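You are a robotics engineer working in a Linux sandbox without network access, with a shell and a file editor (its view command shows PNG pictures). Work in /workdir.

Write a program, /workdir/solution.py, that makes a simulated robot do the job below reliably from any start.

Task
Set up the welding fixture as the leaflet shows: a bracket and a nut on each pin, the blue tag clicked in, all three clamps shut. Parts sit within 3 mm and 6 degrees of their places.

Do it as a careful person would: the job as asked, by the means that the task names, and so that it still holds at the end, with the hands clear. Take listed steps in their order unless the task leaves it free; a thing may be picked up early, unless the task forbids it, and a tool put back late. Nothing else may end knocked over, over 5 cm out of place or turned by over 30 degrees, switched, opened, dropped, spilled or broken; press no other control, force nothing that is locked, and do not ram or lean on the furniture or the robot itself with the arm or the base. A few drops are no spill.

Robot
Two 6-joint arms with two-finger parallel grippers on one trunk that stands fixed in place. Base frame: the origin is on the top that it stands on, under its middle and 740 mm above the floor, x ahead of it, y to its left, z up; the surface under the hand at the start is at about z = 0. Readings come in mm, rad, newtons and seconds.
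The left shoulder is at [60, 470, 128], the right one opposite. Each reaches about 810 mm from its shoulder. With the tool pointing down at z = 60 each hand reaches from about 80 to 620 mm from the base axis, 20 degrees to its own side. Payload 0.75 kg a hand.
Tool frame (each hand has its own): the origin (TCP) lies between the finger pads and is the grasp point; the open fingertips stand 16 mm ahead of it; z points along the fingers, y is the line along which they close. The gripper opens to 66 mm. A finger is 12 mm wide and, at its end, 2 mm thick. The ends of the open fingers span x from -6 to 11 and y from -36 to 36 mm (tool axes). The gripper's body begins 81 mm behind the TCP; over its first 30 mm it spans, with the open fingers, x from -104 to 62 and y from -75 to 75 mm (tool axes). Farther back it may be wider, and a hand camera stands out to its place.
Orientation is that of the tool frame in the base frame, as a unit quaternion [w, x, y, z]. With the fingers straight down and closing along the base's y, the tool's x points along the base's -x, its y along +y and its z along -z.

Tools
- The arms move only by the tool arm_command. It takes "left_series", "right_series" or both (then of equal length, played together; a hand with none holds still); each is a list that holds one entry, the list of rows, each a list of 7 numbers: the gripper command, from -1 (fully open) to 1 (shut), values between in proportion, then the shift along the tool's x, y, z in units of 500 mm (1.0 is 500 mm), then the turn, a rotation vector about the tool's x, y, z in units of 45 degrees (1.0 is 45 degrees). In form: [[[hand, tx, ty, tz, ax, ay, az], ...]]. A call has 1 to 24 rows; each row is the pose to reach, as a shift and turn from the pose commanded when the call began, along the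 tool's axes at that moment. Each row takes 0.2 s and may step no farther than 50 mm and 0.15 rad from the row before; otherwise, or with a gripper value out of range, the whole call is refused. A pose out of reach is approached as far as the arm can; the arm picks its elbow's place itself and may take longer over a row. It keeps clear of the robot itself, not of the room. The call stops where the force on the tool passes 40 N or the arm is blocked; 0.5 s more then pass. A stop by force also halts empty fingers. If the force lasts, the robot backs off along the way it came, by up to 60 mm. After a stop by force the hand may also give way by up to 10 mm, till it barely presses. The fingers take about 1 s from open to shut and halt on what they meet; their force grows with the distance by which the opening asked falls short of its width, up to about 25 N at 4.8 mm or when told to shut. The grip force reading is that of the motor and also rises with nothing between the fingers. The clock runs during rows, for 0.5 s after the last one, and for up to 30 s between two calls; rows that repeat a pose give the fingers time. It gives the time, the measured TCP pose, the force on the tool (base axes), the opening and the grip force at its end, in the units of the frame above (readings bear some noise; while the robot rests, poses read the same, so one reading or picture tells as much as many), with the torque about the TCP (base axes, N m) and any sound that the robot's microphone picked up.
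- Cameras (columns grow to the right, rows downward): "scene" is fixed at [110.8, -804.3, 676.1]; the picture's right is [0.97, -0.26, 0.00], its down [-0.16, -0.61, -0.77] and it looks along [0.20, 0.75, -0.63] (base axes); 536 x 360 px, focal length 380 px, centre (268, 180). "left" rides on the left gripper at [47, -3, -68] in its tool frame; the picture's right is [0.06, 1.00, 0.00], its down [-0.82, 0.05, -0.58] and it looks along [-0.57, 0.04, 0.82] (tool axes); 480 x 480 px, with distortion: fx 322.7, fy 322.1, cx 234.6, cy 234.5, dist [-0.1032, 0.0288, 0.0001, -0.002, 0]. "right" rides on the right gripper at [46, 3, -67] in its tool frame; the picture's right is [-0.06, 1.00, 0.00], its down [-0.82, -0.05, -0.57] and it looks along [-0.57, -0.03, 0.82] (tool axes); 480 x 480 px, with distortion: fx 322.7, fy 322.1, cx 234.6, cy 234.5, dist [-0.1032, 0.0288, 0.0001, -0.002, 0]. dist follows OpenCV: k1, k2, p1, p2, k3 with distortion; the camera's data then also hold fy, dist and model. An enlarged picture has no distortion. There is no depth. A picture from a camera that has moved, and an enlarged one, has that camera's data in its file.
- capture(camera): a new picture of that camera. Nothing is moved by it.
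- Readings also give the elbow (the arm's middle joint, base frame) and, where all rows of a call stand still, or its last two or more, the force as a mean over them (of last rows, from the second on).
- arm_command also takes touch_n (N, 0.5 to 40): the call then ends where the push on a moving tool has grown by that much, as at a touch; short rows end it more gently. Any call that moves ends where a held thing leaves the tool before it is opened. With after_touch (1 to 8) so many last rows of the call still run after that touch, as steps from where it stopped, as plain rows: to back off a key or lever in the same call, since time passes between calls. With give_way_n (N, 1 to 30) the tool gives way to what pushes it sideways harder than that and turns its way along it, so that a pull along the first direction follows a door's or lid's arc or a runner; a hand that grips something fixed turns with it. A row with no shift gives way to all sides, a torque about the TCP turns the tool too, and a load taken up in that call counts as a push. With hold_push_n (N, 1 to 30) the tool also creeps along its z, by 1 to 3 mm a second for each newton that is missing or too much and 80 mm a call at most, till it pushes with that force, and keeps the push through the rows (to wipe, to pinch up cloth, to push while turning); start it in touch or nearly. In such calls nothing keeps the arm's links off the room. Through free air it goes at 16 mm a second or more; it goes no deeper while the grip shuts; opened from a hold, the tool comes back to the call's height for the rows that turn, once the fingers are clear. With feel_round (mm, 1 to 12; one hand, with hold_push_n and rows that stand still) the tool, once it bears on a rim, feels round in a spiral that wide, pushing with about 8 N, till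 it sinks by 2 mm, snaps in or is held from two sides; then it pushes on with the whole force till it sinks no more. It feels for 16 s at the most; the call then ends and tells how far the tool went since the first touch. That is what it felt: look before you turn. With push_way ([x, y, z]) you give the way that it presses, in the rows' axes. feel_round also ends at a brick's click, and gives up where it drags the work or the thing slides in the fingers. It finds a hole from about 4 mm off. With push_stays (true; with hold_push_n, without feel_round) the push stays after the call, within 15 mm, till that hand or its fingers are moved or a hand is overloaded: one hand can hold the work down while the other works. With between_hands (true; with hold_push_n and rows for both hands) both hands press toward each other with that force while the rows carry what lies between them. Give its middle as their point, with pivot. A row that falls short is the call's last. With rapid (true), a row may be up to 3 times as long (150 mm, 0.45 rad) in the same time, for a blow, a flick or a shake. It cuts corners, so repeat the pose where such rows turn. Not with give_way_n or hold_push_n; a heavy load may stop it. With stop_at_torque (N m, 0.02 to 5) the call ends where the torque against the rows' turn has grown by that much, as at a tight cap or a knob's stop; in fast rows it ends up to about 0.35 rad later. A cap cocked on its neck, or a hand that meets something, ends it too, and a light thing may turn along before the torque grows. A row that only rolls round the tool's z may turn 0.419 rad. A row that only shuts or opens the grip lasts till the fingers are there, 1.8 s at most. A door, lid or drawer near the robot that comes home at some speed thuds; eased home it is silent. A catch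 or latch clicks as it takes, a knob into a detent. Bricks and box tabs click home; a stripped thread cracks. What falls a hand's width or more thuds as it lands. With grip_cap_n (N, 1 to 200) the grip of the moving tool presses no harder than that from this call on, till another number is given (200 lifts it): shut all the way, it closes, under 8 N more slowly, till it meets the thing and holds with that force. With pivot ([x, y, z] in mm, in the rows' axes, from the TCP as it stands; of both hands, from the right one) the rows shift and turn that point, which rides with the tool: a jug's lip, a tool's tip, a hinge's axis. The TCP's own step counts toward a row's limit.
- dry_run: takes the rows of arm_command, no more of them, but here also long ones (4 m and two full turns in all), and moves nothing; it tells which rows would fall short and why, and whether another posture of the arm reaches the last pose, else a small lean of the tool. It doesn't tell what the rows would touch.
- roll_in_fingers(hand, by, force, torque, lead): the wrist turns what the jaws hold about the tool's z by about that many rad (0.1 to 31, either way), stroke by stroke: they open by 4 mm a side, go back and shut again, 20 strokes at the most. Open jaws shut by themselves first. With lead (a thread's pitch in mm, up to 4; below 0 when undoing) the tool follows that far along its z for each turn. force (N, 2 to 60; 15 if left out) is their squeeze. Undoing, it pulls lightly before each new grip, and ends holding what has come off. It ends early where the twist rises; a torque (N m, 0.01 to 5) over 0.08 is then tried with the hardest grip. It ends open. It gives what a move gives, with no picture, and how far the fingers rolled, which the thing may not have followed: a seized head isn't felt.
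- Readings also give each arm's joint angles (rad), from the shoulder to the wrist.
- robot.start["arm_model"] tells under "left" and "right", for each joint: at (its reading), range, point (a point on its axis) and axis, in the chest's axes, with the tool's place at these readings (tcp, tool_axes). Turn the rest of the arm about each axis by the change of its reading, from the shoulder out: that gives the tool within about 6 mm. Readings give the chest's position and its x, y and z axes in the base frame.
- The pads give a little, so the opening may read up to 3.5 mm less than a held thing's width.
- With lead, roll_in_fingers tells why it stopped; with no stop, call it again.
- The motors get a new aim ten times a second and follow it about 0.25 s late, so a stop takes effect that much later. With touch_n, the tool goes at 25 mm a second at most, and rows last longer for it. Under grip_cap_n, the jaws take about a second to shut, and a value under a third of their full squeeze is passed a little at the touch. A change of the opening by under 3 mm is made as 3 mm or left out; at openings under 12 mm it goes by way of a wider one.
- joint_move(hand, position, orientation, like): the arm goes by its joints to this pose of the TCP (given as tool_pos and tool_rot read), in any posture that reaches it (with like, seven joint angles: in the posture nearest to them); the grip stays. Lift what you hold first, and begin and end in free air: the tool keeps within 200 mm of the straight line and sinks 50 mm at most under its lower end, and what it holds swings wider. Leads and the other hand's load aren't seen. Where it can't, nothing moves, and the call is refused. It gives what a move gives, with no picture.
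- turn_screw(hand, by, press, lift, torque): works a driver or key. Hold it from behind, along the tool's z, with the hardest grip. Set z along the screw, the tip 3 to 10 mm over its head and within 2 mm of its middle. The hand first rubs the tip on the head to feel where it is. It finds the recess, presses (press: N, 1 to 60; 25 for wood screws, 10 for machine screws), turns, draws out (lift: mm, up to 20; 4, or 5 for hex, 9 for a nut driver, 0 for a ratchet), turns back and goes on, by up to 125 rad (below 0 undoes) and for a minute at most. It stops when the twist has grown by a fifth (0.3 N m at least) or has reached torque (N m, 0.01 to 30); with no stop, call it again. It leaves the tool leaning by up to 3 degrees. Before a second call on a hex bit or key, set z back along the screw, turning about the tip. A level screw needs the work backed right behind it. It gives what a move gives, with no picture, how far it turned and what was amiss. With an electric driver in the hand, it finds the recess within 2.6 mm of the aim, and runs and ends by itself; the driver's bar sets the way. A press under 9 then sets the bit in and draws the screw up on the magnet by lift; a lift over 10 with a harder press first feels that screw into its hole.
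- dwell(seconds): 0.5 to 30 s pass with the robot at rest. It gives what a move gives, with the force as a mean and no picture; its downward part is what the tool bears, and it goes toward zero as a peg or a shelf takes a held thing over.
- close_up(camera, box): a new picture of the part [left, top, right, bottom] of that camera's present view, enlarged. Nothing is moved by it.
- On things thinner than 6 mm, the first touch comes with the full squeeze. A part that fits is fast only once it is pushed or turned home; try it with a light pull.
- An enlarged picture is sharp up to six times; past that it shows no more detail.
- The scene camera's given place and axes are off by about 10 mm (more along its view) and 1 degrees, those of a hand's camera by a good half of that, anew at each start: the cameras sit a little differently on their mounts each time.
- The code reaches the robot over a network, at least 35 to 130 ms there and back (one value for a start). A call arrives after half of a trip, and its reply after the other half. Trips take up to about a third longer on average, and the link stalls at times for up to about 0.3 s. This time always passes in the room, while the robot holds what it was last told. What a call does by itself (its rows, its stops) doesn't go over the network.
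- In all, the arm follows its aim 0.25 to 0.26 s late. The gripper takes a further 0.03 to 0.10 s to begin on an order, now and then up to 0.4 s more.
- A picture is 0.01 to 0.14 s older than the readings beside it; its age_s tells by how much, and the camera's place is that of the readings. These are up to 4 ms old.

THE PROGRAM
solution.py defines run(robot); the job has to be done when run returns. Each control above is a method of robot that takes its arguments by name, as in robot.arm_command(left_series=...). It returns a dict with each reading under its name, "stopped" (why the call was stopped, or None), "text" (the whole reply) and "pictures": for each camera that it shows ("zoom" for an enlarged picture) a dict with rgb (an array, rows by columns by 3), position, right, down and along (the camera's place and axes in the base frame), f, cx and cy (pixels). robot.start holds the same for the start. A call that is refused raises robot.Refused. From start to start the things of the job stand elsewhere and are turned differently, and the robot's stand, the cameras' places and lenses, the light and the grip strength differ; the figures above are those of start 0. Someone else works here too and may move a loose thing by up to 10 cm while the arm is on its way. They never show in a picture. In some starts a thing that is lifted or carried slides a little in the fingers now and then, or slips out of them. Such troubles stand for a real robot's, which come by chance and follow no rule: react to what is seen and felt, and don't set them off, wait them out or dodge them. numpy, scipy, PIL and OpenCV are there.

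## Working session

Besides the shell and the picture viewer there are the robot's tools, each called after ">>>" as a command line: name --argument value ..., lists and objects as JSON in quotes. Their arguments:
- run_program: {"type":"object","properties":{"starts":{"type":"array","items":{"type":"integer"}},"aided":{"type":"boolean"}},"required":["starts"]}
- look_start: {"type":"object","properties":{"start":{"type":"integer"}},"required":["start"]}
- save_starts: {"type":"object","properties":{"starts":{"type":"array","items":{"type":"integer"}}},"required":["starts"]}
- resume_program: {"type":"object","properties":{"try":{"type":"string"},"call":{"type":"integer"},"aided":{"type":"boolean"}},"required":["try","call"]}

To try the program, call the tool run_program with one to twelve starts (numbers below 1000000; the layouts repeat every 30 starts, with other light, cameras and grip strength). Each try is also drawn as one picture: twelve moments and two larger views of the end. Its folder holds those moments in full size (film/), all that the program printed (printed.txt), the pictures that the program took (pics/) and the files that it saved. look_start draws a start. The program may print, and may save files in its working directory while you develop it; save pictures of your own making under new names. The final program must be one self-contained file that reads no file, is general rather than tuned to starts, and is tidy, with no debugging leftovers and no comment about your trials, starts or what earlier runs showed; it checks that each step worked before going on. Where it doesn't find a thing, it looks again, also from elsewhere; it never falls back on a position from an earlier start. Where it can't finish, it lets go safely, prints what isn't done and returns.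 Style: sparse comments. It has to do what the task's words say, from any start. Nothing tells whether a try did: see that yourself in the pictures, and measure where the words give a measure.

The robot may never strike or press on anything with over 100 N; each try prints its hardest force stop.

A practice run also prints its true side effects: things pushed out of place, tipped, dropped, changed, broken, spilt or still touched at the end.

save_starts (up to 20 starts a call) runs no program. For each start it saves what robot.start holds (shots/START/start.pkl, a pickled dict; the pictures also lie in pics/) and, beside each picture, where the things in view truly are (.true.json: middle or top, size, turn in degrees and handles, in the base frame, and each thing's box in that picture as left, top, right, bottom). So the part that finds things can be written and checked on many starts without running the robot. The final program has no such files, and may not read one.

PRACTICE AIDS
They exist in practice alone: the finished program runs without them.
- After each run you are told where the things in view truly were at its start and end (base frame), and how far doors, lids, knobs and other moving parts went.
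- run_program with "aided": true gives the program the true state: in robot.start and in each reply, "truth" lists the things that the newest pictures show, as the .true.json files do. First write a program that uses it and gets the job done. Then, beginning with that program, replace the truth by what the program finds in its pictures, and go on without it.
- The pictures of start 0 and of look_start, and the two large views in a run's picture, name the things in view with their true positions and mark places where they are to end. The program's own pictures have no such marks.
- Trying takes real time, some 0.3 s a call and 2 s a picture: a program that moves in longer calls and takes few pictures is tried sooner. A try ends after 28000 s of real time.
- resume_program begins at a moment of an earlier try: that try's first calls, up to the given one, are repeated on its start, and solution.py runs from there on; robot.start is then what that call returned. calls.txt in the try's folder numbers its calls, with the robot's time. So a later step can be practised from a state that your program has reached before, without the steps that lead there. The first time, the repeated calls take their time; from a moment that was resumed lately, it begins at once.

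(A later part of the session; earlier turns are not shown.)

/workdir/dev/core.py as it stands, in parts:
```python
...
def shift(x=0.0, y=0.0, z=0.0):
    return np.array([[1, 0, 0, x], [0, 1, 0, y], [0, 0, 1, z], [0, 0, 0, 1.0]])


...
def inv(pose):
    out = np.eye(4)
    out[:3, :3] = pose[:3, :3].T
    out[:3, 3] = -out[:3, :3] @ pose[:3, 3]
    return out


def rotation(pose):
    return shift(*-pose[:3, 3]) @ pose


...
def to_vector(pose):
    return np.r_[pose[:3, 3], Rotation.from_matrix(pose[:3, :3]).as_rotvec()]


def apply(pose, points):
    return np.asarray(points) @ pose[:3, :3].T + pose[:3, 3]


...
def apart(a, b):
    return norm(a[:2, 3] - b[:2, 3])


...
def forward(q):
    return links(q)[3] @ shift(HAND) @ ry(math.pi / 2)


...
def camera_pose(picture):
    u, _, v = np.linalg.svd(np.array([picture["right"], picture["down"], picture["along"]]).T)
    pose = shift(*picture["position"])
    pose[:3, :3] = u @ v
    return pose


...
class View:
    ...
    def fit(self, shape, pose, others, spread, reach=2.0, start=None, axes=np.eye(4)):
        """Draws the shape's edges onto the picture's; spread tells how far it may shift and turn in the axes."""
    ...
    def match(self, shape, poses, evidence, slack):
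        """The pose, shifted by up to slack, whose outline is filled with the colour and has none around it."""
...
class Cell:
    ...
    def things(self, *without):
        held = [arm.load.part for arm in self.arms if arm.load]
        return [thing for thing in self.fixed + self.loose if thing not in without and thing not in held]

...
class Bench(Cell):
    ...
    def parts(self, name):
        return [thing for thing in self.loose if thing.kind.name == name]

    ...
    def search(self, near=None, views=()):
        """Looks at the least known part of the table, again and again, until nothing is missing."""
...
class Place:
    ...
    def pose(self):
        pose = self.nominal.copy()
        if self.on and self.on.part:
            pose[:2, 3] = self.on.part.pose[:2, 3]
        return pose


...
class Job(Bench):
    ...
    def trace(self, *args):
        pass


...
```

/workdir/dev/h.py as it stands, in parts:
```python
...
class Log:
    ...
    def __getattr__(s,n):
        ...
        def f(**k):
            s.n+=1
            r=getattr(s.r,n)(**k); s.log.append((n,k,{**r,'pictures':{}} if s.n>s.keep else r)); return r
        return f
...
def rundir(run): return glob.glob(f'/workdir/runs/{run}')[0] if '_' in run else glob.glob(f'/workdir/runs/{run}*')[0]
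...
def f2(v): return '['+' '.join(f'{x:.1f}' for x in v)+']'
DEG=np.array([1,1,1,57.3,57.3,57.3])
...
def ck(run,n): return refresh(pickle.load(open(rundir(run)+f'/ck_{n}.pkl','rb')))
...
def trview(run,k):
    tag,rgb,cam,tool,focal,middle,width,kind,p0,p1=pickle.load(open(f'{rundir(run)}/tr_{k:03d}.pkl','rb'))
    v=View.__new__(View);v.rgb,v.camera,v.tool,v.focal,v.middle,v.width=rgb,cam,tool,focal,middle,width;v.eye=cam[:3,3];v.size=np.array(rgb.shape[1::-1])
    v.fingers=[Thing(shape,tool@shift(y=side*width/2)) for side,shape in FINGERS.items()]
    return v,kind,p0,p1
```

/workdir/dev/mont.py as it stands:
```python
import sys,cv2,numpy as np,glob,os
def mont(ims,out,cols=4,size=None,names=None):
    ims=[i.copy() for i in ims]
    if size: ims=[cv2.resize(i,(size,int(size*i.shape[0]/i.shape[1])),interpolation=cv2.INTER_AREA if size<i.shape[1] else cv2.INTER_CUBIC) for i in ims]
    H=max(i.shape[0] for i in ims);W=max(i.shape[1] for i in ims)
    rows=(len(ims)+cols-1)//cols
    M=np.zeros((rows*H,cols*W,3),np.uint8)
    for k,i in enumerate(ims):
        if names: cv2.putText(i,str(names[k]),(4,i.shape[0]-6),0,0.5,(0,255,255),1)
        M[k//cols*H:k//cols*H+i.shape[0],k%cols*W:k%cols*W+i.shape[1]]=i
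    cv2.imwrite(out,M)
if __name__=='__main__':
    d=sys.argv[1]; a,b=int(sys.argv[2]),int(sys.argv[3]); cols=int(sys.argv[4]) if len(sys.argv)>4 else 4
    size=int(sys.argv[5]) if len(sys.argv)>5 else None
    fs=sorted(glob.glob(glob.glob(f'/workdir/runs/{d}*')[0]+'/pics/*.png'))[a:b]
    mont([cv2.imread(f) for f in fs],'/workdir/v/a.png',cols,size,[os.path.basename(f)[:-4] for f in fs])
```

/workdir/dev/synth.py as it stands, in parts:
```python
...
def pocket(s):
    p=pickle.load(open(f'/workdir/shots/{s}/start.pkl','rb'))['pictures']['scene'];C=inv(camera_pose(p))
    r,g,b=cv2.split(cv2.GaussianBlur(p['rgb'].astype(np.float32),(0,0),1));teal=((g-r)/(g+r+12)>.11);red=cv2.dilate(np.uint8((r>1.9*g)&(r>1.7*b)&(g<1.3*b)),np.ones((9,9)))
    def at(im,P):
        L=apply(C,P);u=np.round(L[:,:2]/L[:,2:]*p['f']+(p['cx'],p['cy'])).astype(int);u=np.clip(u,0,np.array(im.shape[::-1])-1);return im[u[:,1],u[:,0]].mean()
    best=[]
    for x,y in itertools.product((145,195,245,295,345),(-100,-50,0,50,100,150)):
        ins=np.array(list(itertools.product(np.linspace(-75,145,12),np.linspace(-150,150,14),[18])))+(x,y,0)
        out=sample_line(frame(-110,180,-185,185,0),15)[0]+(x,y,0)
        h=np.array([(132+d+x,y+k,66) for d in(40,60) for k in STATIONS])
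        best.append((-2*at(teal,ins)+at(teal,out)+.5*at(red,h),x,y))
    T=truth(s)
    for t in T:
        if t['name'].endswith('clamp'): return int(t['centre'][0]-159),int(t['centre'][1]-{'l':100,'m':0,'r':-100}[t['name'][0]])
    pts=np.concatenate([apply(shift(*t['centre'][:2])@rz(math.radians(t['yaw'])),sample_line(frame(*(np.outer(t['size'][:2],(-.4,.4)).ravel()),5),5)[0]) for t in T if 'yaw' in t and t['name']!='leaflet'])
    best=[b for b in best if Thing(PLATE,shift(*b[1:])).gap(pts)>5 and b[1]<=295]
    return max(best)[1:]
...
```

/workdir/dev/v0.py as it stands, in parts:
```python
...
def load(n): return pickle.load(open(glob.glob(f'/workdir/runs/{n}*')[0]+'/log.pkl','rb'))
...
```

View /workdir/v/a.png

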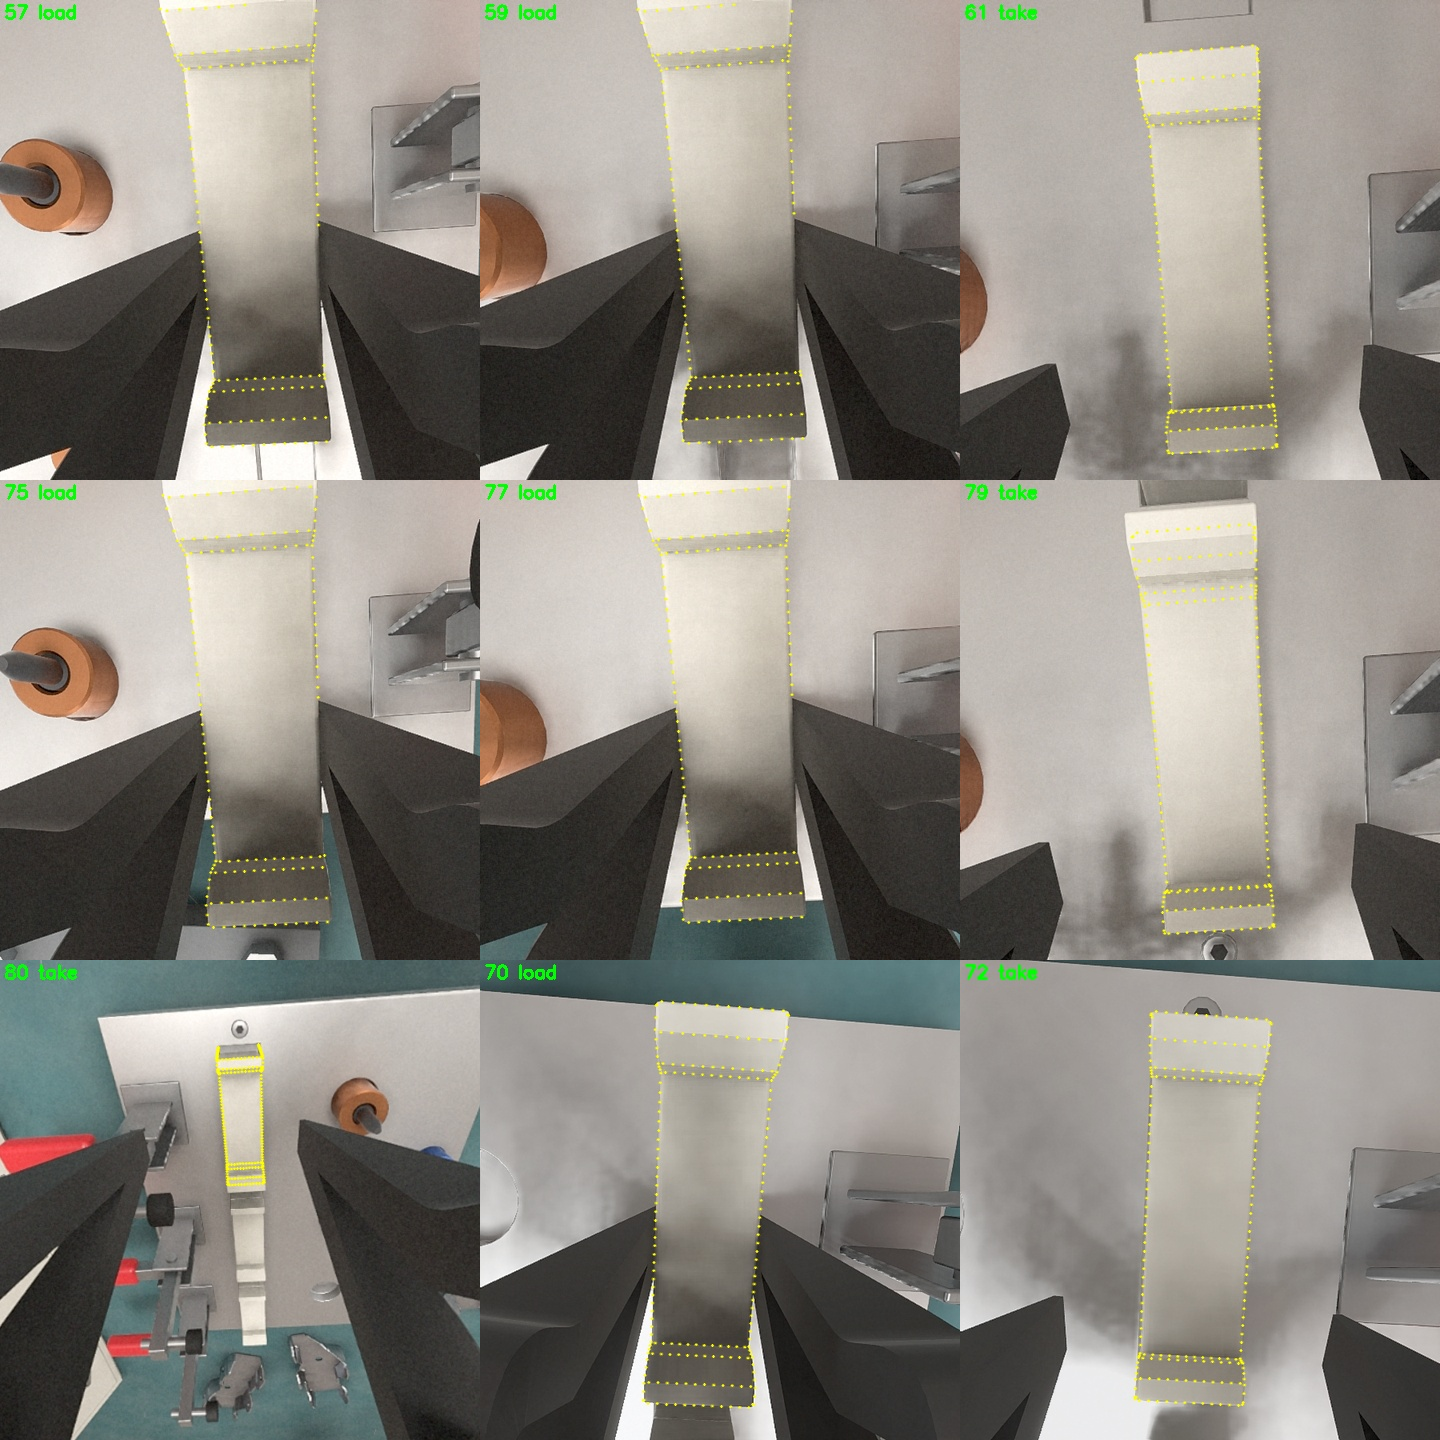

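```bash
cd /workdir/dev; cat > st.py <<'E'
import sys,glob,re,collections,numpy as np
S=collections.defaultdict(lambda: collections.defaultdict(list))
for f in sorted(sum([glob.glob(f'/workdir/runs/{r}*/trace.txt') for r in sys.argv[1:]],[])):
    cur=None
    def end():
        if cur and cur['n']:
            s=S[cur['k']];s['taps'].append(cur['n']);s['down'].append(cur['d']);s['after'].append(cur['a']);s['under'].append(cur['u'])
    for l in open(f):
        m=re.match(r'\d+ move (\w+) \w+ (\w+)',l)
        if m or ' shut ' in l:
            end();cur=dict(k=m[1],n=0,d=None,a=None,u=None) if m and m[2]=='True' else None;continue
        if not cur: continue
        if re.search(r'  press 5 \[',l): cur['n']+=1
        m=re.search(r'down \[\S+ \S+ (\S+)\]',l)
        if m: cur['d']=float(m[1])
        m=re.search(r'under .*\[(\S+) (\S+) .*\] (\d+) (\S+)',l)
        if m: cur['u']=f'{m[3]}/{m[4][1:]}' if m[4][0]=='0' else f'{m[3]}/1'
        m=re.search(r'take .*\[(\S+) (\S+) (\S+) .*\] (\d+) (\S+)',l)
        if m and cur['d'] is not None and not cur['a']: cur['a']=f'{m[3]}/{m[5]}'
    end()
for k,s in S.items():
    print(k)
    for n in ('taps','down','after','under'): print('  ',n,*s[n])
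E
python3 st.py 040
```

```text
tag
   taps 1 2 10 1 1
   down 0.5 0.8 0.8 0.7 0.3
   after 0.8/0.99 0.9/0.96 1.1/0.99 0.7/0.97 0.7/0.97
   under 38/1 32/1 40/.95 33/1 25/.96
electrode
   taps 1 1 1 1 1 6 1 1 1 1 1 1 1 1
   down 0.3 0.3 0.4 0.3 0.2 0.6 0.3 0.1 0.4 0.4 0.3 0.2 -0.2 0.6
   after 0.4/0.93 0.5/0.94 0.4/0.98 0.4/0.98 0.4/0.89 0.8/0.92 0.8/0.90 0.9/0.92 0.3/0.89 0.2/0.91 0.3/0.94 0.4/0.86 0.2/0.92 0.7/0.98
   under 42/1 42/1 40/1 48/1 49/1 49/.94 45/.98 50/.88 48/.94 45/1 0/.00 48/.94 43/1 46/.91
pin
   taps 1 1 1 1 1 1 3 2 1 1 1 1 1 1
   down 0.7 0.5 0.5 -0.3 0.8 0.0 0.6 0.3 -0.0 0.5 0.8 0.6 -0.3 -0.1
   after 0.6/0.99 0.6/0.97 0.6/0.92 0.5/0.96 0.5/0.93 0.5/0.84 0.7/1.00 0.7/0.96 0.0/0.88 0.5/0.97 0.6/0.93 0.3/0.97 0.1/0.93 0.6/0.96
   under 144/.95 145/.96 143/.97 147/.89 133/.98 148/.88 142/.89 144/.89 144/.90 142/.93 145/.90 147/.91 140/.87 146/.92
block
   taps 3 1 5 2 1 2 2 1 6 1 7 2 1 1 1
   down 0.1 0.4 0.3 2.7 -0.4 3.1 0.3 0.4 0.2 -0.9 -0.0 -0.1 0.2 -0.7 -0.4
   after -0.7/0.89 -0.1/0.93 -0.7/0.87 -0.7/0.87 -1.1/0.82 0.2/0.49 -0.5/0.83 -0.2/0.84 -0.4/0.79 -1.2/0.81 -0.9/0.79 -0.6/0.82 -0.6/0.83 -0.6/0.86 -0.7/0.87
   under 0/.00 0/.00 0/.00 0/.00 0/.00 0/.00 0/.00 0/.00 0/.00 0/.00 0/.00 0/.00 0/.00 0/.00 0/.00
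bracket
   taps 1 1 1 1 1 1 1 1 1 1 1 1 1 1
   down 0.3 0.4 0.6 0.2 5.0 0.6 0.0 0.2 1.1 0.2 0.6 0.8 0.9 0.8
   after 0.5/0.77 1.0/0.78 -0.1/0.78 -0.0/0.82 0.3/0.56 0.3/0.70 0.2/0.85 0.4/0.87 0.1/0.80 0.2/0.85 0.1/0.87 0.5/0.82 0.5/0.67 0.3/0.83
   under 0/.00 0/.00 0/.00 0/.00 0/.00 0/.00 0/.00 0/.00 0/.00 0/.00 0/.00 0/.00 0/.00 0/.00
nut
   taps 1 1 1 1 1 2 1 1 1 1 1 1 1
   down 0.2 0.5 0.4 0.8 2.0 1.4 0.3 0.5 0.7 0.6 0.9 1.0 0.3
   after 0.8/0.94 0.7/1.00 0.7/0.98 1.0/0.98 0.2/0.57 0.6/0.99 0.8/0.99 1.1/0.99 0.8/0.98 0.5/0.96 0.7/0.97 1.0/0.94 0.7/0.97
   under 25/1 24/1 24/1 51/.96 9/1 0/.00 27/1 31/1 0/.00 23/1 21/1 45/.98 0/.00
```

```bash
cd /workdir/runs; grep -A32 "move tag .* True" 040_start4/trace.txt | grep -v ckpt | cut -c1-110; for s in 1 3 4 5 7; do grep -c . 040_start$s/trace.txt; done; grep -A24 "move electrode .* True" 040_start3/trace.txt | grep -v ckpt | tail -22 | cut -c1-110
```

```text
82 move tag right True 0.04 0
84 #6 take tag r [1.0 0.7 1.1 -0.0 0.0 -0.0] 105 0.90 1.00 x3.1
86 #7 take tag r [0.1 -0.3 0.7 -0.0 0.0 -0.0] 105 0.97 0.99 x3.2
88   grip tag [0.3 -0.4 -0.2 0.2 0.0 0.3] 22.5
92 #8 load tag r [0.9 0.9 0.7 -0.1 0.2 -0.1] 102 0.94 0.97 x2.4
92 #9 under  r [0.2 0.7 -0.0 -0.0 0.0 0.0] 56 0.98 None x2.4
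94 #10 load tag r [0.9 0.6 0.4 -0.0 0.1 -0.1] 102 0.91 0.98 x2.7
94 #11 under  r [-0.1 0.0 0.0 -0.0 -0.0 -0.0] 40 0.97 None x2.7
94   over [-1.1 0.3 16.1]
95   press 5 [0.0 0.0] [0.0 0.4 -0.1] [-0.1 0.7 16.7]
97   press 5 [-0.2 -0.3] [-0.2 -0.2 -0.9] [-1.0 -2.3 12.5]
99   press 5 [-0.1 -0.2] [-0.5 0.0 -0.6] [1.2 0.6 15.1]
101   press 5 [0.8 -0.4] [1.1 0.6 0.1] [-0.2 0.8 16.9]
103 #12 load tag r [0.9 0.3 0.6 0.2 -0.1 -0.0] 102 0.93 0.97 x2.7
103 #13 under  r [-0.1 -0.0 0.0 -0.0 0.0 0.0] 40 1.00 None x2.7
103   over [0.7 0.2 14.7]
104   press 5 [0.0 0.0] [-0.2 0.1 -0.5] [0.2 -0.7 13.2]
106   press 5 [0.6 0.6] [0.8 1.2 0.5] [0.9 1.3 16.0]
108   press 5 [0.1 -0.0] [0.1 0.3 -0.4] [0.3 -0.4 15.2]
110   press 5 [1.0 -0.5] [0.9 0.3 0.0] [0.2 0.7 16.6]
112 #14 load tag r [1.0 0.1 0.5 0.1 -0.1 -0.1] 102 0.93 0.97 x2.7
112 #15 under  r [0.2 -0.0 -0.0 -0.0 -0.0 -0.0] 40 0.95 None x2.7
112   over [0.3 0.1 15.8]
113   press 5 [0.0 0.0] [-0.4 0.4 -0.7] [1.9 2.0 15.6]
115   press 5 [-0.2 -1.1] [-0.9 -1.1 -4.5] [0.5 1.1 3.8]
116   down [-0.6 -0.7 0.8] [0.9 0.6 9.5]
120 #16 take tag r [0.4 0.5 1.1 0.0 -0.0 0.0] 72 0.99 1.00 x4.0
125   press 4 [-0.5 0.7 -1.5] [0.9 -1.9 10.1] []
126   press 7 [-0.5 0.5 -1.6] [0.7 -2.0 15.3] []
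374
276
358
328
317
189 move electrode right True 0.45 17
194 #32 take electrode r [0.3 0.4 1.2 -0.0 0.0 -0.0] 222 0.94 0.80 x2.5
196 #33 take electrode r [-0.2 0.2 0.0 -0.0 -0.0 -0.0] 223 0.97 0.94 x2.7
198   grip electrode [-0.7 0.8 -0.5 0.3 -0.4 0.1] 29.0
203 #34 load electrode r [-0.4 -0.0 -0.0 -0.2 -0.0 -0.0] 214 0.93 1.00 x2.0
203 #35 under  r [-0.3 -0.1 -0.0 -0.0 0.0 -0.0] 64 0.92 None x2.0
205 #36 load electrode r [0.2 -0.6 -0.1 -0.3 0.0 -0.1] 215 0.93 1.00 x2.3
205 #37 under  r [-0.3 -0.0 0.0 -0.0 -0.0 -0.0] 49 1.00 None x2.3
205   over [-0.4 0.5 16.4]
206   press 5 [0.0 0.0] [-0.9 -0.3 -5.9] [1.5 3.2 1.7]
207   down [-0.3 0.9 0.2] [2.1 5.2 11.8]
211 #38 take electrode r [0.9 -0.2 0.4 -0.0 -0.0 0.0] 179 0.89 1.00 x3.2
211 move pin right True 0.71 17
213 #39 take holder r [0.1 -0.1 0.3 -0.0 0.0 -0.0] 93 0.90 1.00 x1.0
214 #40 take pin r [0.1 0.0 0.6 -0.0 0.0 0.0] 134 0.95 0.96 x3.7
216 #41 take pin r [-0.1 0.3 0.1 -0.0 0.0 0.0] 131 0.95 1.00 x3.1
218   grip pin [-0.6 0.2 0.6 0.2 0.0 -0.0] 7.5
221 #42 load pin r [-0.1 0.4 -0.6 -0.1 0.6 0.0] 136 0.85 1.00 x1.8
221 #43 under electrode r [0.9 -0.0 -0.0 -0.0 0.0 0.0] 159 0.92 0.93 x1.8
223 #44 load pin r [-0.1 -0.6 0.2 -0.2 -0.2 -0.0] 139 0.94 1.00 x1.8
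223 #45 under electrode r [0.0 -0.1 -0.0 -0.0 0.0 -0.0] 147 0.89 0.85 x1.8
223   over [0.3 0.8 40.7]
```

```bash
cd /workdir/dev; cat > t1.py <<'E'
from h import *
for run,n,k in (('040_start4',94,10),('040_start4',103,12),('040_start3',205,36),('040_start3',283,59),('040_start3',344,77),('040_start3',325,70)):
    j=ck(run,n);a=j.active;v,kind,p0,p1=trview(run,k)
    L=pickle.load(open(rundir(run)+'/log.pkl','rb'))
    print(run,n,a.side,f2(to_vector(inv(a.tool)@v.tool)*DEG),f2((v.tool-a.tool)[:3,3]))
    for i in (n-1,n): print('   ',L[i][0],L[i][2].get('time'),L[i][2].get(a.side+'_tool_pos'),L[i][2].get(a.side+'_joint angles'))
print(L[n][2]['text'][:600])
E
python3 t1.py
```

```text
040_start4 94 right [-1.0 0.6 -0.4 0.0 0.0 0.1] [-0.0 1.1 0.4]
    arm_command 222.3 [233.3, -50.0, 55.4] [1.164, 0.431, 0.0, 1.553, 0.042, 1.155, 0.103]
    close_up None None None
040_start4 103 right [-0.9 0.3 -0.5 -0.0 0.0 0.1] [0.2 0.9 0.5]
    arm_command 234.9 [235.2, -50.0, 53.9] [1.157, 0.438, 0.0, 1.546, 0.047, 1.161, 0.098]
    close_up None None None
040_start3 205 right [-0.2 -0.5 0.2 0.2 -0.0 0.0] [0.6 -0.0 -0.1]
    arm_command 417.2 [296.3, 100.9, 59.2] [1.175, 0.817, 0.0, 0.89, 0.016, 1.124, 0.161]
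    close_up None None None
040_start3 283 right [1.4 0.1 0.2 0.1 0.2 -0.0] [0.1 1.4 0.4]
    arm_command 507.5 [372.9, 87.7, 60.2] [0.974, 0.873, 0.0, 0.82, 0.314, 1.087, 2.492]
    close_up None None None
040_start3 344 right [1.5 -0.1 0.2 0.0 0.3 -0.1] [-0.1 1.4 0.5]
    arm_command 630.6 [373.6, -10.5, 59.7] [0.864, 0.552, 0.0, 1.41, 0.408, 0.859, 2.272]
    close_up None None None
040_start3 325 left [0.4 -0.4 0.3 -0.1 0.2 -0.2] [-0.4 0.5 -0.1]
    arm_command 595.0 [377.5, 184.7, 57.7] [0.901, 0.552, 0.0, 1.428, -0.37, 1.51, -0.67]
    close_up None None None
1.19 times; it has an f, cx and cy of its own
```

```bash
cd /workdir/dev; cat > t1.py <<'E'
from h import *
run='040_start3'
L=pickle.load(open(rundir(run)+'/log.pkl','rb'))
for l in open(rundir(run)+'/trace.txt'):
    m=re.match(r'(\d+) #(\d+) take',l)
    if m and os.path.exists(rundir(run)+f'/ck_{m[1]}.pkl'):
        n,k=int(m[1]),int(m[2])
        j=ck(run,n);a=j.active;v,kind,p0,p1=trview(run,k)
        try: print(n,a.side,'tool',f2(to_vector(inv(a.tool)@v.tool)*DEG),'world',f2((v.tool-a.tool)[:3,3]),'creep',f2(np.subtract(L[n-1][2][a.side+'_tool_pos'],L[n-2][2][a.side+'_tool_pos'])),f2(a.q),L[n][0])
        except Exception as e: print(n,e)
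E
python3 t1.py; cat ../runs/040_start3/pics/$(ls ../runs/040_start3/pics | grep json | sed -n 60p)
```

```text
131 right tool [-0.3 -0.8 -0.3 0.2 -0.0 -0.1] world [0.9 0.1 0.3] creep [0.3 0.0 4.0] [1.2 0.7 0.9 0.1 1.5 -0.1] close_up
158 right tool [-0.3 -0.5 -0.0 0.3 -0.0 0.0] world [0.5 -0.0 0.0] creep [-0.1 0.3 1.7] [1.1 0.6 1.1 0.1 1.4 0.1] close_up
211 right tool [-0.1 -0.5 0.1 0.2 -0.0 0.0] world [0.5 -0.1 -0.0] creep [0.1 0.7 4.9] [1.2 0.8 0.8 0.0 1.2 0.2] close_up
230 right tool [-0.4 -0.6 0.1 0.1 -0.1 -0.1] world [0.7 0.0 -0.0] creep [0.2 0.2 3.0] [1.2 0.8 0.7 0.0 1.3 0.2] close_up
249 right tool [-0.3 -0.7 -0.3 0.2 0.1 0.1] world [0.8 -0.1 0.3] creep [0.0 0.2 1.0] [1.1 0.6 1.0 0.1 1.5 0.1] close_up
293 right tool [1.6 -0.0 0.1 0.1 0.1 -0.0] world [-0.0 1.5 0.6] creep [0.3 -1.0 0.1] [0.9 0.7 0.9 0.3 1.1 2.5] close_up
311 right tool [-0.0 -1.2 -0.1 0.3 0.0 -0.1] world [1.2 0.0 0.1] creep [0.4 0.1 0.5] [1.2 0.5 1.3 0.1 1.3 -0.4] close_up
331 left tool [0.3 -0.5 0.3 -0.0 0.2 -0.1] world [-0.5 0.4 -0.1] creep [-0.5 0.0 1.0] [-0.9 0.6 1.3 0.4 1.7 0.7] close_up
358 right tool [-0.1 -1.1 0.1 0.2 0.1 -0.0] world [1.1 0.1 -0.1] creep [-151.9 63.8 -73.3] [0.9 0.7 0.8 0.1 1.7 -0.6] capture
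380 left tool [0.0 -0.3 0.2 0.0 0.1 -0.1] world [-0.0 -0.3 -0.2] creep [0.0 0.0 0.9] [-1.0 0.4 1.4 0.1 1.3 -0.9] close_up
399 left tool [-0.2 -0.6 0.4 0.2 0.3 -0.1] world [-0.2 0.6 -0.4] creep [0.9 0.5 2.7] [-1.1 0.7 0.9 0.1 1.6 2.1] close_up
418 left tool [-0.2 -0.1 -0.7 0.1 -0.0 0.1] world [-0.1 -0.1 0.7] creep [0.1 -0.4 0.9] [-1.2 0.2 1.7 0.5 1.1 -1.3] close_up
440 right tool [-0.4 -0.3 -0.0 0.2 0.0 -0.0] world [0.4 0.2 0.1] creep [0.4 -0.2 2.6] [1.1 0.6 1.0 0.1 1.5 0.1] close_up
{"position": [24.8, -243.2, 131.9], "right": [-0.6178, 0.7828, 0.0748], "down": [0.5353, 0.3491, 0.7692], "along": [0.5759, 0.5153, -0.6347], "f": 807.4, "cx": 288.4, "cy": 606.8, "age_s": 0.044}
```

```bash
cd /workdir/dev; ls ../runs/040_start3/pics | sed -n 55,62p; cat > t1.py <<'E'
from h import *
import json
run='040_start3'
L=pickle.load(open(rundir(run)+'/log.pkl','rb'))
pics=sorted(glob.glob(rundir(run)+'/pics/*.json'))
calls=[i for i,l in enumerate(L) if l[0] in('capture','close_up')]
print(len(pics),len(calls),[os.path.basename(p) for p in pics[:6]])
pics=pics[len(pics)-len(calls):]
for p,n in list(zip(pics,calls))[::4]:
    side=L[n][1]['camera'];i=n
    while side+'_tool_pos' not in L[i][2]: i-=1
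    r=L[i][2];w,x,y,z=r[side+'_tool_rot'];T=shift(*r[side+'_tool_pos']);T[:3,:3]=Rotation.from_quat([x,y,z,w]).as_matrix()
    C=camera_pose(json.load(open(p)));M=inv(T)@C
    sg=np.array([-1, 1, 1, -1, 1, -1]) if side == "left" else np.ones(6)
    q=np.delete(r[side+'_joint angles'],2)*sg;F=shift(60,470*(1 if side=='left' else -1),128)@forward(q)
    print(n,side[0],f2(to_vector(M)*DEG),'fk-reading',f2(to_vector(inv(T)@F)*DEG),f2((F-T)[:3,3]),f2(q))
E
python3 t1.py
```

```text
083_right.json
083_right.png
086_right.json
086_right.png
089_right.json
089_right.png
093_right.json
093_right.png
118 115 ['000_left.json', '000_right.json', '000_scene.json', '007_right.json', '010_right.json', '014_left.json']
6 r [46.5 3.3 -68.6 -27.1 -28.7 90.2] fk-reading [0.1 0.2 0.2 0.0 0.0 -0.0] [-0.2 0.1 -0.2] [0.9 -0.0 1.3 0.0 1.9 0.4]
15 l [47.2 -2.3 -68.3 -28.1 -26.5 83.7] fk-reading [0.0 -0.2 0.1 0.2 0.0 0.1] [0.0 -0.1 -0.1] [-1.3 0.6 0.7 0.2 2.0 -1.3]
25 l [46.6 -3.2 -68.5 -27.9 -26.4 83.7] fk-reading [0.2 0.0 -0.2 -0.1 0.1 0.0] [0.0 -0.1 0.3] [-1.3 0.5 1.2 0.6 1.6 1.7]
35 l [46.9 -3.0 -68.6 -28.0 -26.3 83.7] fk-reading [0.2 0.2 -0.0 -0.0 0.1 0.0] [0.3 0.1 0.0] [-0.4 -0.2 1.9 -0.2 1.2 1.7]
45 l [47.0 -3.4 -68.3 -28.0 -26.3 83.8] fk-reading [-0.1 -0.3 -0.3 -0.1 0.1 0.2] [-0.3 0.0 0.3] [-0.8 0.0 1.5 -0.1 1.5 1.3]
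54 r [47.6 3.4 -68.1 -27.0 -28.3 90.2] fk-reading [0.1 0.2 -0.3 -0.0 0.1 -0.1] [0.1 0.0 0.3] [1.1 0.5 1.1 0.2 1.2 2.5]
64 r [46.7 2.2 -68.4 -26.8 -28.6 90.2] fk-reading [-0.2 -0.2 -0.6 0.0 0.1 -0.1] [0.0 -0.0 0.7] [0.7 0.3 1.4 0.4 1.2 -1.6]
74 r [46.4 2.9 -68.3 -27.0 -28.6 90.3] fk-reading [0.2 0.0 -0.4 -0.0 0.0 -0.0] [-0.2 -0.2 0.4] [0.7 0.4 0.9 0.1 1.7 -0.1]
85 l [47.4 -2.4 -68.5 -28.3 -26.6 83.7] fk-reading [0.2 0.2 -0.1 -0.1 -0.0 0.1] [-0.3 0.0 0.2] [-0.3 -0.3 1.8 -0.3 1.8 -1.1]
94 r [46.3 3.1 -68.4 -27.1 -28.7 90.3] fk-reading [0.0 0.2 -0.1 -0.0 -0.0 -0.0] [-0.1 0.1 0.2] [1.3 0.5 1.3 0.1 1.3 0.6]
111 r [46.2 2.6 -68.5 -26.9 -28.5 90.2] fk-reading [0.1 0.1 0.5 -0.0 0.2 -0.2] [-0.1 -0.1 -0.5] [1.4 0.7 0.9 0.1 1.5 0.1]
131 r [46.2 2.6 -68.7 -26.9 -28.7 90.2] fk-reading [0.1 -0.4 0.1 -0.0 0.1 0.1] [0.4 -0.2 -0.1] [1.2 0.7 0.9 0.1 1.5 -0.1]
152 r [46.1 2.9 -68.2 -27.0 -28.7 90.2] fk-reading [-0.1 -0.4 0.0 0.1 0.0 -0.1] [0.4 -0.2 -0.1] [1.1 0.7 1.1 0.1 1.3 0.1]
173 l [47.1 -2.3 -68.6 -28.1 -26.6 83.7] fk-reading [-0.1 0.0 -0.3 -0.0 0.1 -0.0] [0.0 0.2 0.3] [-1.4 0.9 0.7 -0.1 1.2 -2.6]
194 r [46.4 2.8 -68.2 -27.0 -28.7 90.2] fk-reading [0.1 0.1 -0.2 -0.0 0.0 -0.0] [-0.2 -0.0 0.2] [1.7 -0.3 2.4 -0.3 0.8 1.1]
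211 r [46.4 2.8 -68.3 -27.0 -28.6 90.2] fk-reading [0.4 0.5 -0.2 -0.1 0.1 -0.1] [-0.6 -0.1 0.1] [1.2 0.8 0.8 0.0 1.2 0.2]
221 r [46.4 3.1 -68.4 -27.0 -28.6 90.1] fk-reading [0.0 -0.1 0.1 -0.0 0.0 -0.1] [0.1 -0.0 -0.2] [1.2 0.8 0.8 0.0 1.3 0.2]
233 r [46.3 3.1 -68.2 -26.9 -28.6 90.2] fk-reading [0.2 0.4 -0.0 0.1 0.1 -0.1] [-0.4 0.1 0.1] [0.8 0.3 1.6 0.1 1.2 0.1]
249 r [46.2 2.7 -68.7 -26.9 -28.6 90.2] fk-reading [-0.1 0.2 -0.5 -0.0 0.1 -0.1] [-0.1 0.2 0.5] [1.1 0.6 1.0 0.1 1.5 0.1]
283 r [47.7 3.3 -68.4 -26.9 -28.3 90.3] fk-reading [0.4 0.2 0.0 -0.1 0.1 -0.0] [0.3 0.4 0.2] [1.0 0.9 0.8 0.3 1.1 2.5]
305 r [46.4 2.3 -68.6 -26.9 -28.7 90.2] fk-reading [-0.1 -0.3 0.0 -0.1 0.0 0.1] [0.3 0.1 -0.1] [1.2 0.5 1.3 0.1 1.3 -0.4]
323 l [47.5 -3.1 -68.2 -28.2 -26.3 83.6] fk-reading [0.2 0.2 0.2 -0.0 -0.0 -0.0] [0.2 0.2 -0.1] [-0.9 0.6 1.3 0.4 1.7 0.7]
336 r [47.2 3.5 -68.4 -27.0 -28.4 90.2] fk-reading [0.3 -0.4 0.4 0.2 0.1 -0.1] [-0.6 0.1 -0.2] [0.4 -0.0 2.3 0.5 1.1 0.9]
358 r [46.4 2.4 -68.3 -26.8 -28.7 90.2] fk-reading [-0.2 0.1 0.2 0.1 0.0 -0.0] [-0.1 0.2 -0.2] [0.9 0.7 0.8 0.1 1.7 -0.6]
373 l [47.2 -2.7 -68.6 -28.2 -26.5 83.6] fk-reading [-0.1 -0.1 -0.2 0.1 0.0 -0.1] [0.1 -0.1 0.2] [-1.0 0.4 1.5 0.1 1.3 -0.9]
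389 l [46.9 -3.2 -68.4 -28.0 -26.4 83.7] fk-reading [-0.2 0.4 0.2 -0.2 -0.1 0.1] [-0.2 -0.4 -0.2] [-1.1 0.7 0.8 0.1 1.6 2.1]
402 l [47.4 -3.2 -68.6 -28.2 -26.3 83.8] fk-reading [-0.1 0.4 -0.4 -0.1 0.1 -0.0] [0.3 0.2 0.4] [-1.2 0.8 0.8 0.1 1.1 -0.0]
418 l [47.1 -2.5 -69.1 -28.2 -26.6 83.8] fk-reading [0.2 0.5 0.2 -0.1 0.1 0.0] [-0.0 0.5 -0.3] [-1.2 0.2 1.7 0.5 1.1 -1.3]
430 r [46.2 2.6 -68.7 -27.0 -28.6 90.2] fk-reading [-0.1 0.2 -0.2 -0.0 0.0 -0.2] [-0.1 0.2 0.2] [1.1 0.6 1.0 0.1 1.5 0.1]
```

```bash
cd /workdir/dev; cat > t1.py <<'E'
from h import *
ims=[]
for s in range(30):
    st=pickle.load(open(f'/workdir/shots/{s}/start.pkl','rb'));p=st['pictures']['scene']
    im=p['rgb'][...,::-1].copy();cv2.putText(im,str(s),(4,30),0,1,(0,255,0),2);ims.append(cv2.resize(im,(322,216),interpolation=cv2.INTER_AREA))
    print(s,np.round(p['position']).astype(int),end='; ')
cv2.imwrite('/workdir/v/a.png',np.vstack([np.hstack(ims[i:i+5]) for i in range(0,30,5)]))
E
python3 t1.py
```

```text
0 [ 111 -804  676]; 1 [ -66  476 1038]; 2 [-243  479  868]; 3 [-171  665  813]; 4 [-223  597  754]; 5 [ -50 -546  982]; 6 [ -23 -168 1134]; 7 [-331  603 1153]; 8 [-489 -831  885]; 9 [  31  240 1096]; 10 [ -86 -377 1468]; 11 [-264  731  859]; 12 [-250 -464  957]; 13 [-280 -488  816]; 14 [-109 -476  917]; 15 [-238 -506  891]; 16 [-100  610  934]; 17 [-159  385  979]; 18 [-30 641 867]; 19 [-346 -418  790]; 20 [-278  599  819]; 21 [-374  470  886]; 22 [-223  587  778]; 23 [-301  598 1249]; 24 [-126  524  899]; 25 [-189  565  819]; 26 [-189 -409  871]; 27 [-148  572  862]; 28 [ 131 -652  893]; 29 [-102  401 1479]; 
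```

View /workdir/v/a.png

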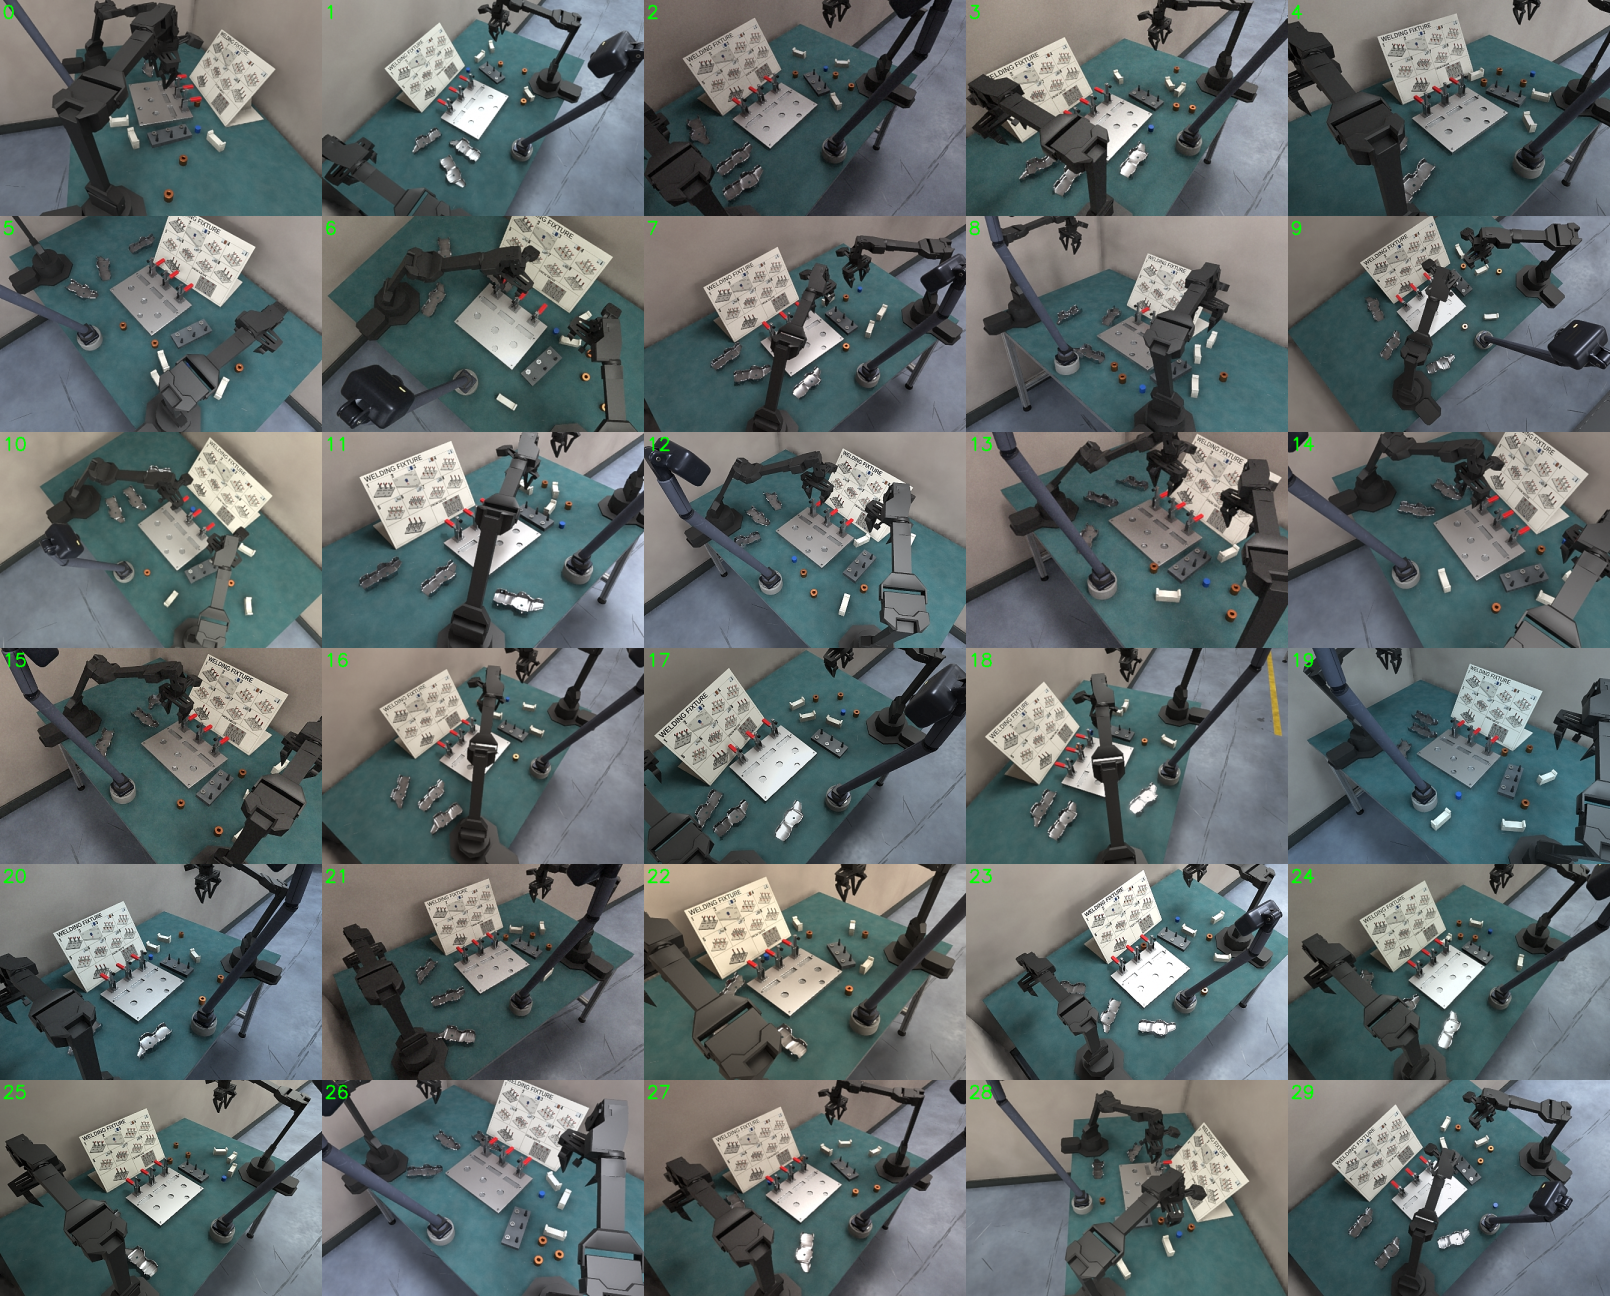

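```bash
cd /workdir/dev; cat > t1.py <<'E'
from h import *
import collections
R=collections.defaultdict(list)
for s in (1,3,4,5,7):
    run=f'040_start{s}';down=False
    for l in open(rundir(run)+'/trace.txt'):
        if ' down ' in l: down=True
        m=re.match(r'(\d+) #(\d+) take',l)
        if m and down:
            down=False;n,k=int(m[1]),int(m[2])
            cks=sorted(int(f.split('_')[-1][:-4]) for f in glob.glob(rundir(run)+'/ck_*.pkl'));j=ck(run,[c for c in cks if c>=n][0])
            v,kind,p0,p1=trview(run,k);part=min(j.parts(kind),key=lambda t:apart(t.pose,p0));others=j.things(part)
            sh=part.shape;axes=shift(*sh.centre)@rotation(p0).T
            f=max((v.fit(sh,p0,others,(2,2,3,.07,.07,.03),r,None,axes) for r in (1,2.5,5)),key=lambda f:f.share)
            rise=(apply(f.pose,sh.box)-apply(p0,sh.box))[:,2]
            R[kind].append(f'{rise.max():.1f}/{math.degrees(math.acos(min(1,f.pose[2,2]))):.1f}/{f.share:.2f}')
for k,v in R.items(): print(k,*v)
import json
mx=np.array([[t['centre'][0],t['centre'][1]] for s in range(30) for f in glob.glob(f'/workdir/shots/{s}/pics/*scene*.true.json') for t in json.load(open(f))['things'] if any(w in t['name'] for w in('bracket','block','electrode','tag','pin','nut'))]);print(mx.min(0),mx.max(0))
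E
python3 t1.py
```

```text
tag 0.9/0.1/1.00 1.1/0.1/0.94 1.3/0.2/0.99 1.0/0.3/0.97 1.0/0.4/0.96
electrode 1.0/0.6/0.88 0.7/0.2/0.92 0.6/0.2/0.98 0.5/0.1/0.94 0.5/0.1/0.91 1.0/0.1/0.91 1.0/0.1/0.89 1.0/0.0/0.92 0.6/0.4/0.91 0.6/0.5/0.89 1.7/1.8/0.87 0.5/0.1/0.88 0.5/0.4/0.87 0.9/0.1/0.98
pin 1.4/0.1/0.97 1.2/0.1/0.94 1.5/0.1/0.94 1.4/0.3/0.95 1.4/0.1/0.93 0.9/3.3/0.99 1.9/0.1/0.99 1.8/0.2/0.96 -0.1/1.9/0.93 1.7/2.3/0.90 1.7/0.1/0.90 0.7/0.7/0.97 -0.1/2.4/0.95 1.7/0.1/0.96
block -0.2/0.4/0.93 -0.3/1.0/0.90 -0.1/0.1/0.92 -0.0/1.7/0.88 -0.3/1.6/0.88 0.1/0.2/0.90 -1.0/0.6/0.86 8.3/5.5/0.82 0.1/1.2/0.83 0.5/1.2/0.82 0.3/1.3/0.85 -1.0/1.5/0.89 -0.4/1.9/0.85 -0.3/1.0/0.81 -0.3/0.4/0.83 -0.3/1.3/0.85 -0.4/0.7/0.85 -0.3/1.1/0.86
bracket 1.7/1.0/0.79 4.0/1.9/0.81 0.7/0.6/0.87 2.9/2.8/0.80 2.2/2.6/0.85 0.7/0.5/0.82 9.6/6.9/0.78 -0.1/0.5/0.89 3.4/3.5/0.82 1.5/0.2/0.83 1.1/0.4/0.86 0.5/0.2/0.88 1.4/0.9/0.82 0.1/0.4/0.82 0.7/0.2/0.88 1.1/0.3/0.83 3.1/1.3/0.84 3.0/1.0/0.82
nut 1.3/0.5/0.96 1.1/0.5/0.99 1.3/0.5/0.97 1.5/0.4/0.98 4.5/7.0/0.92 1.0/0.3/0.97 1.3/0.2/0.99 1.6/0.2/0.99 0.6/0.3/0.98 1.4/0.8/0.97 0.9/0.5/0.98 1.5/1.2/0.99 1.7/0.9/0.99 1.1/0.4/0.98
[ -26. -566.] [624. 513.]
```

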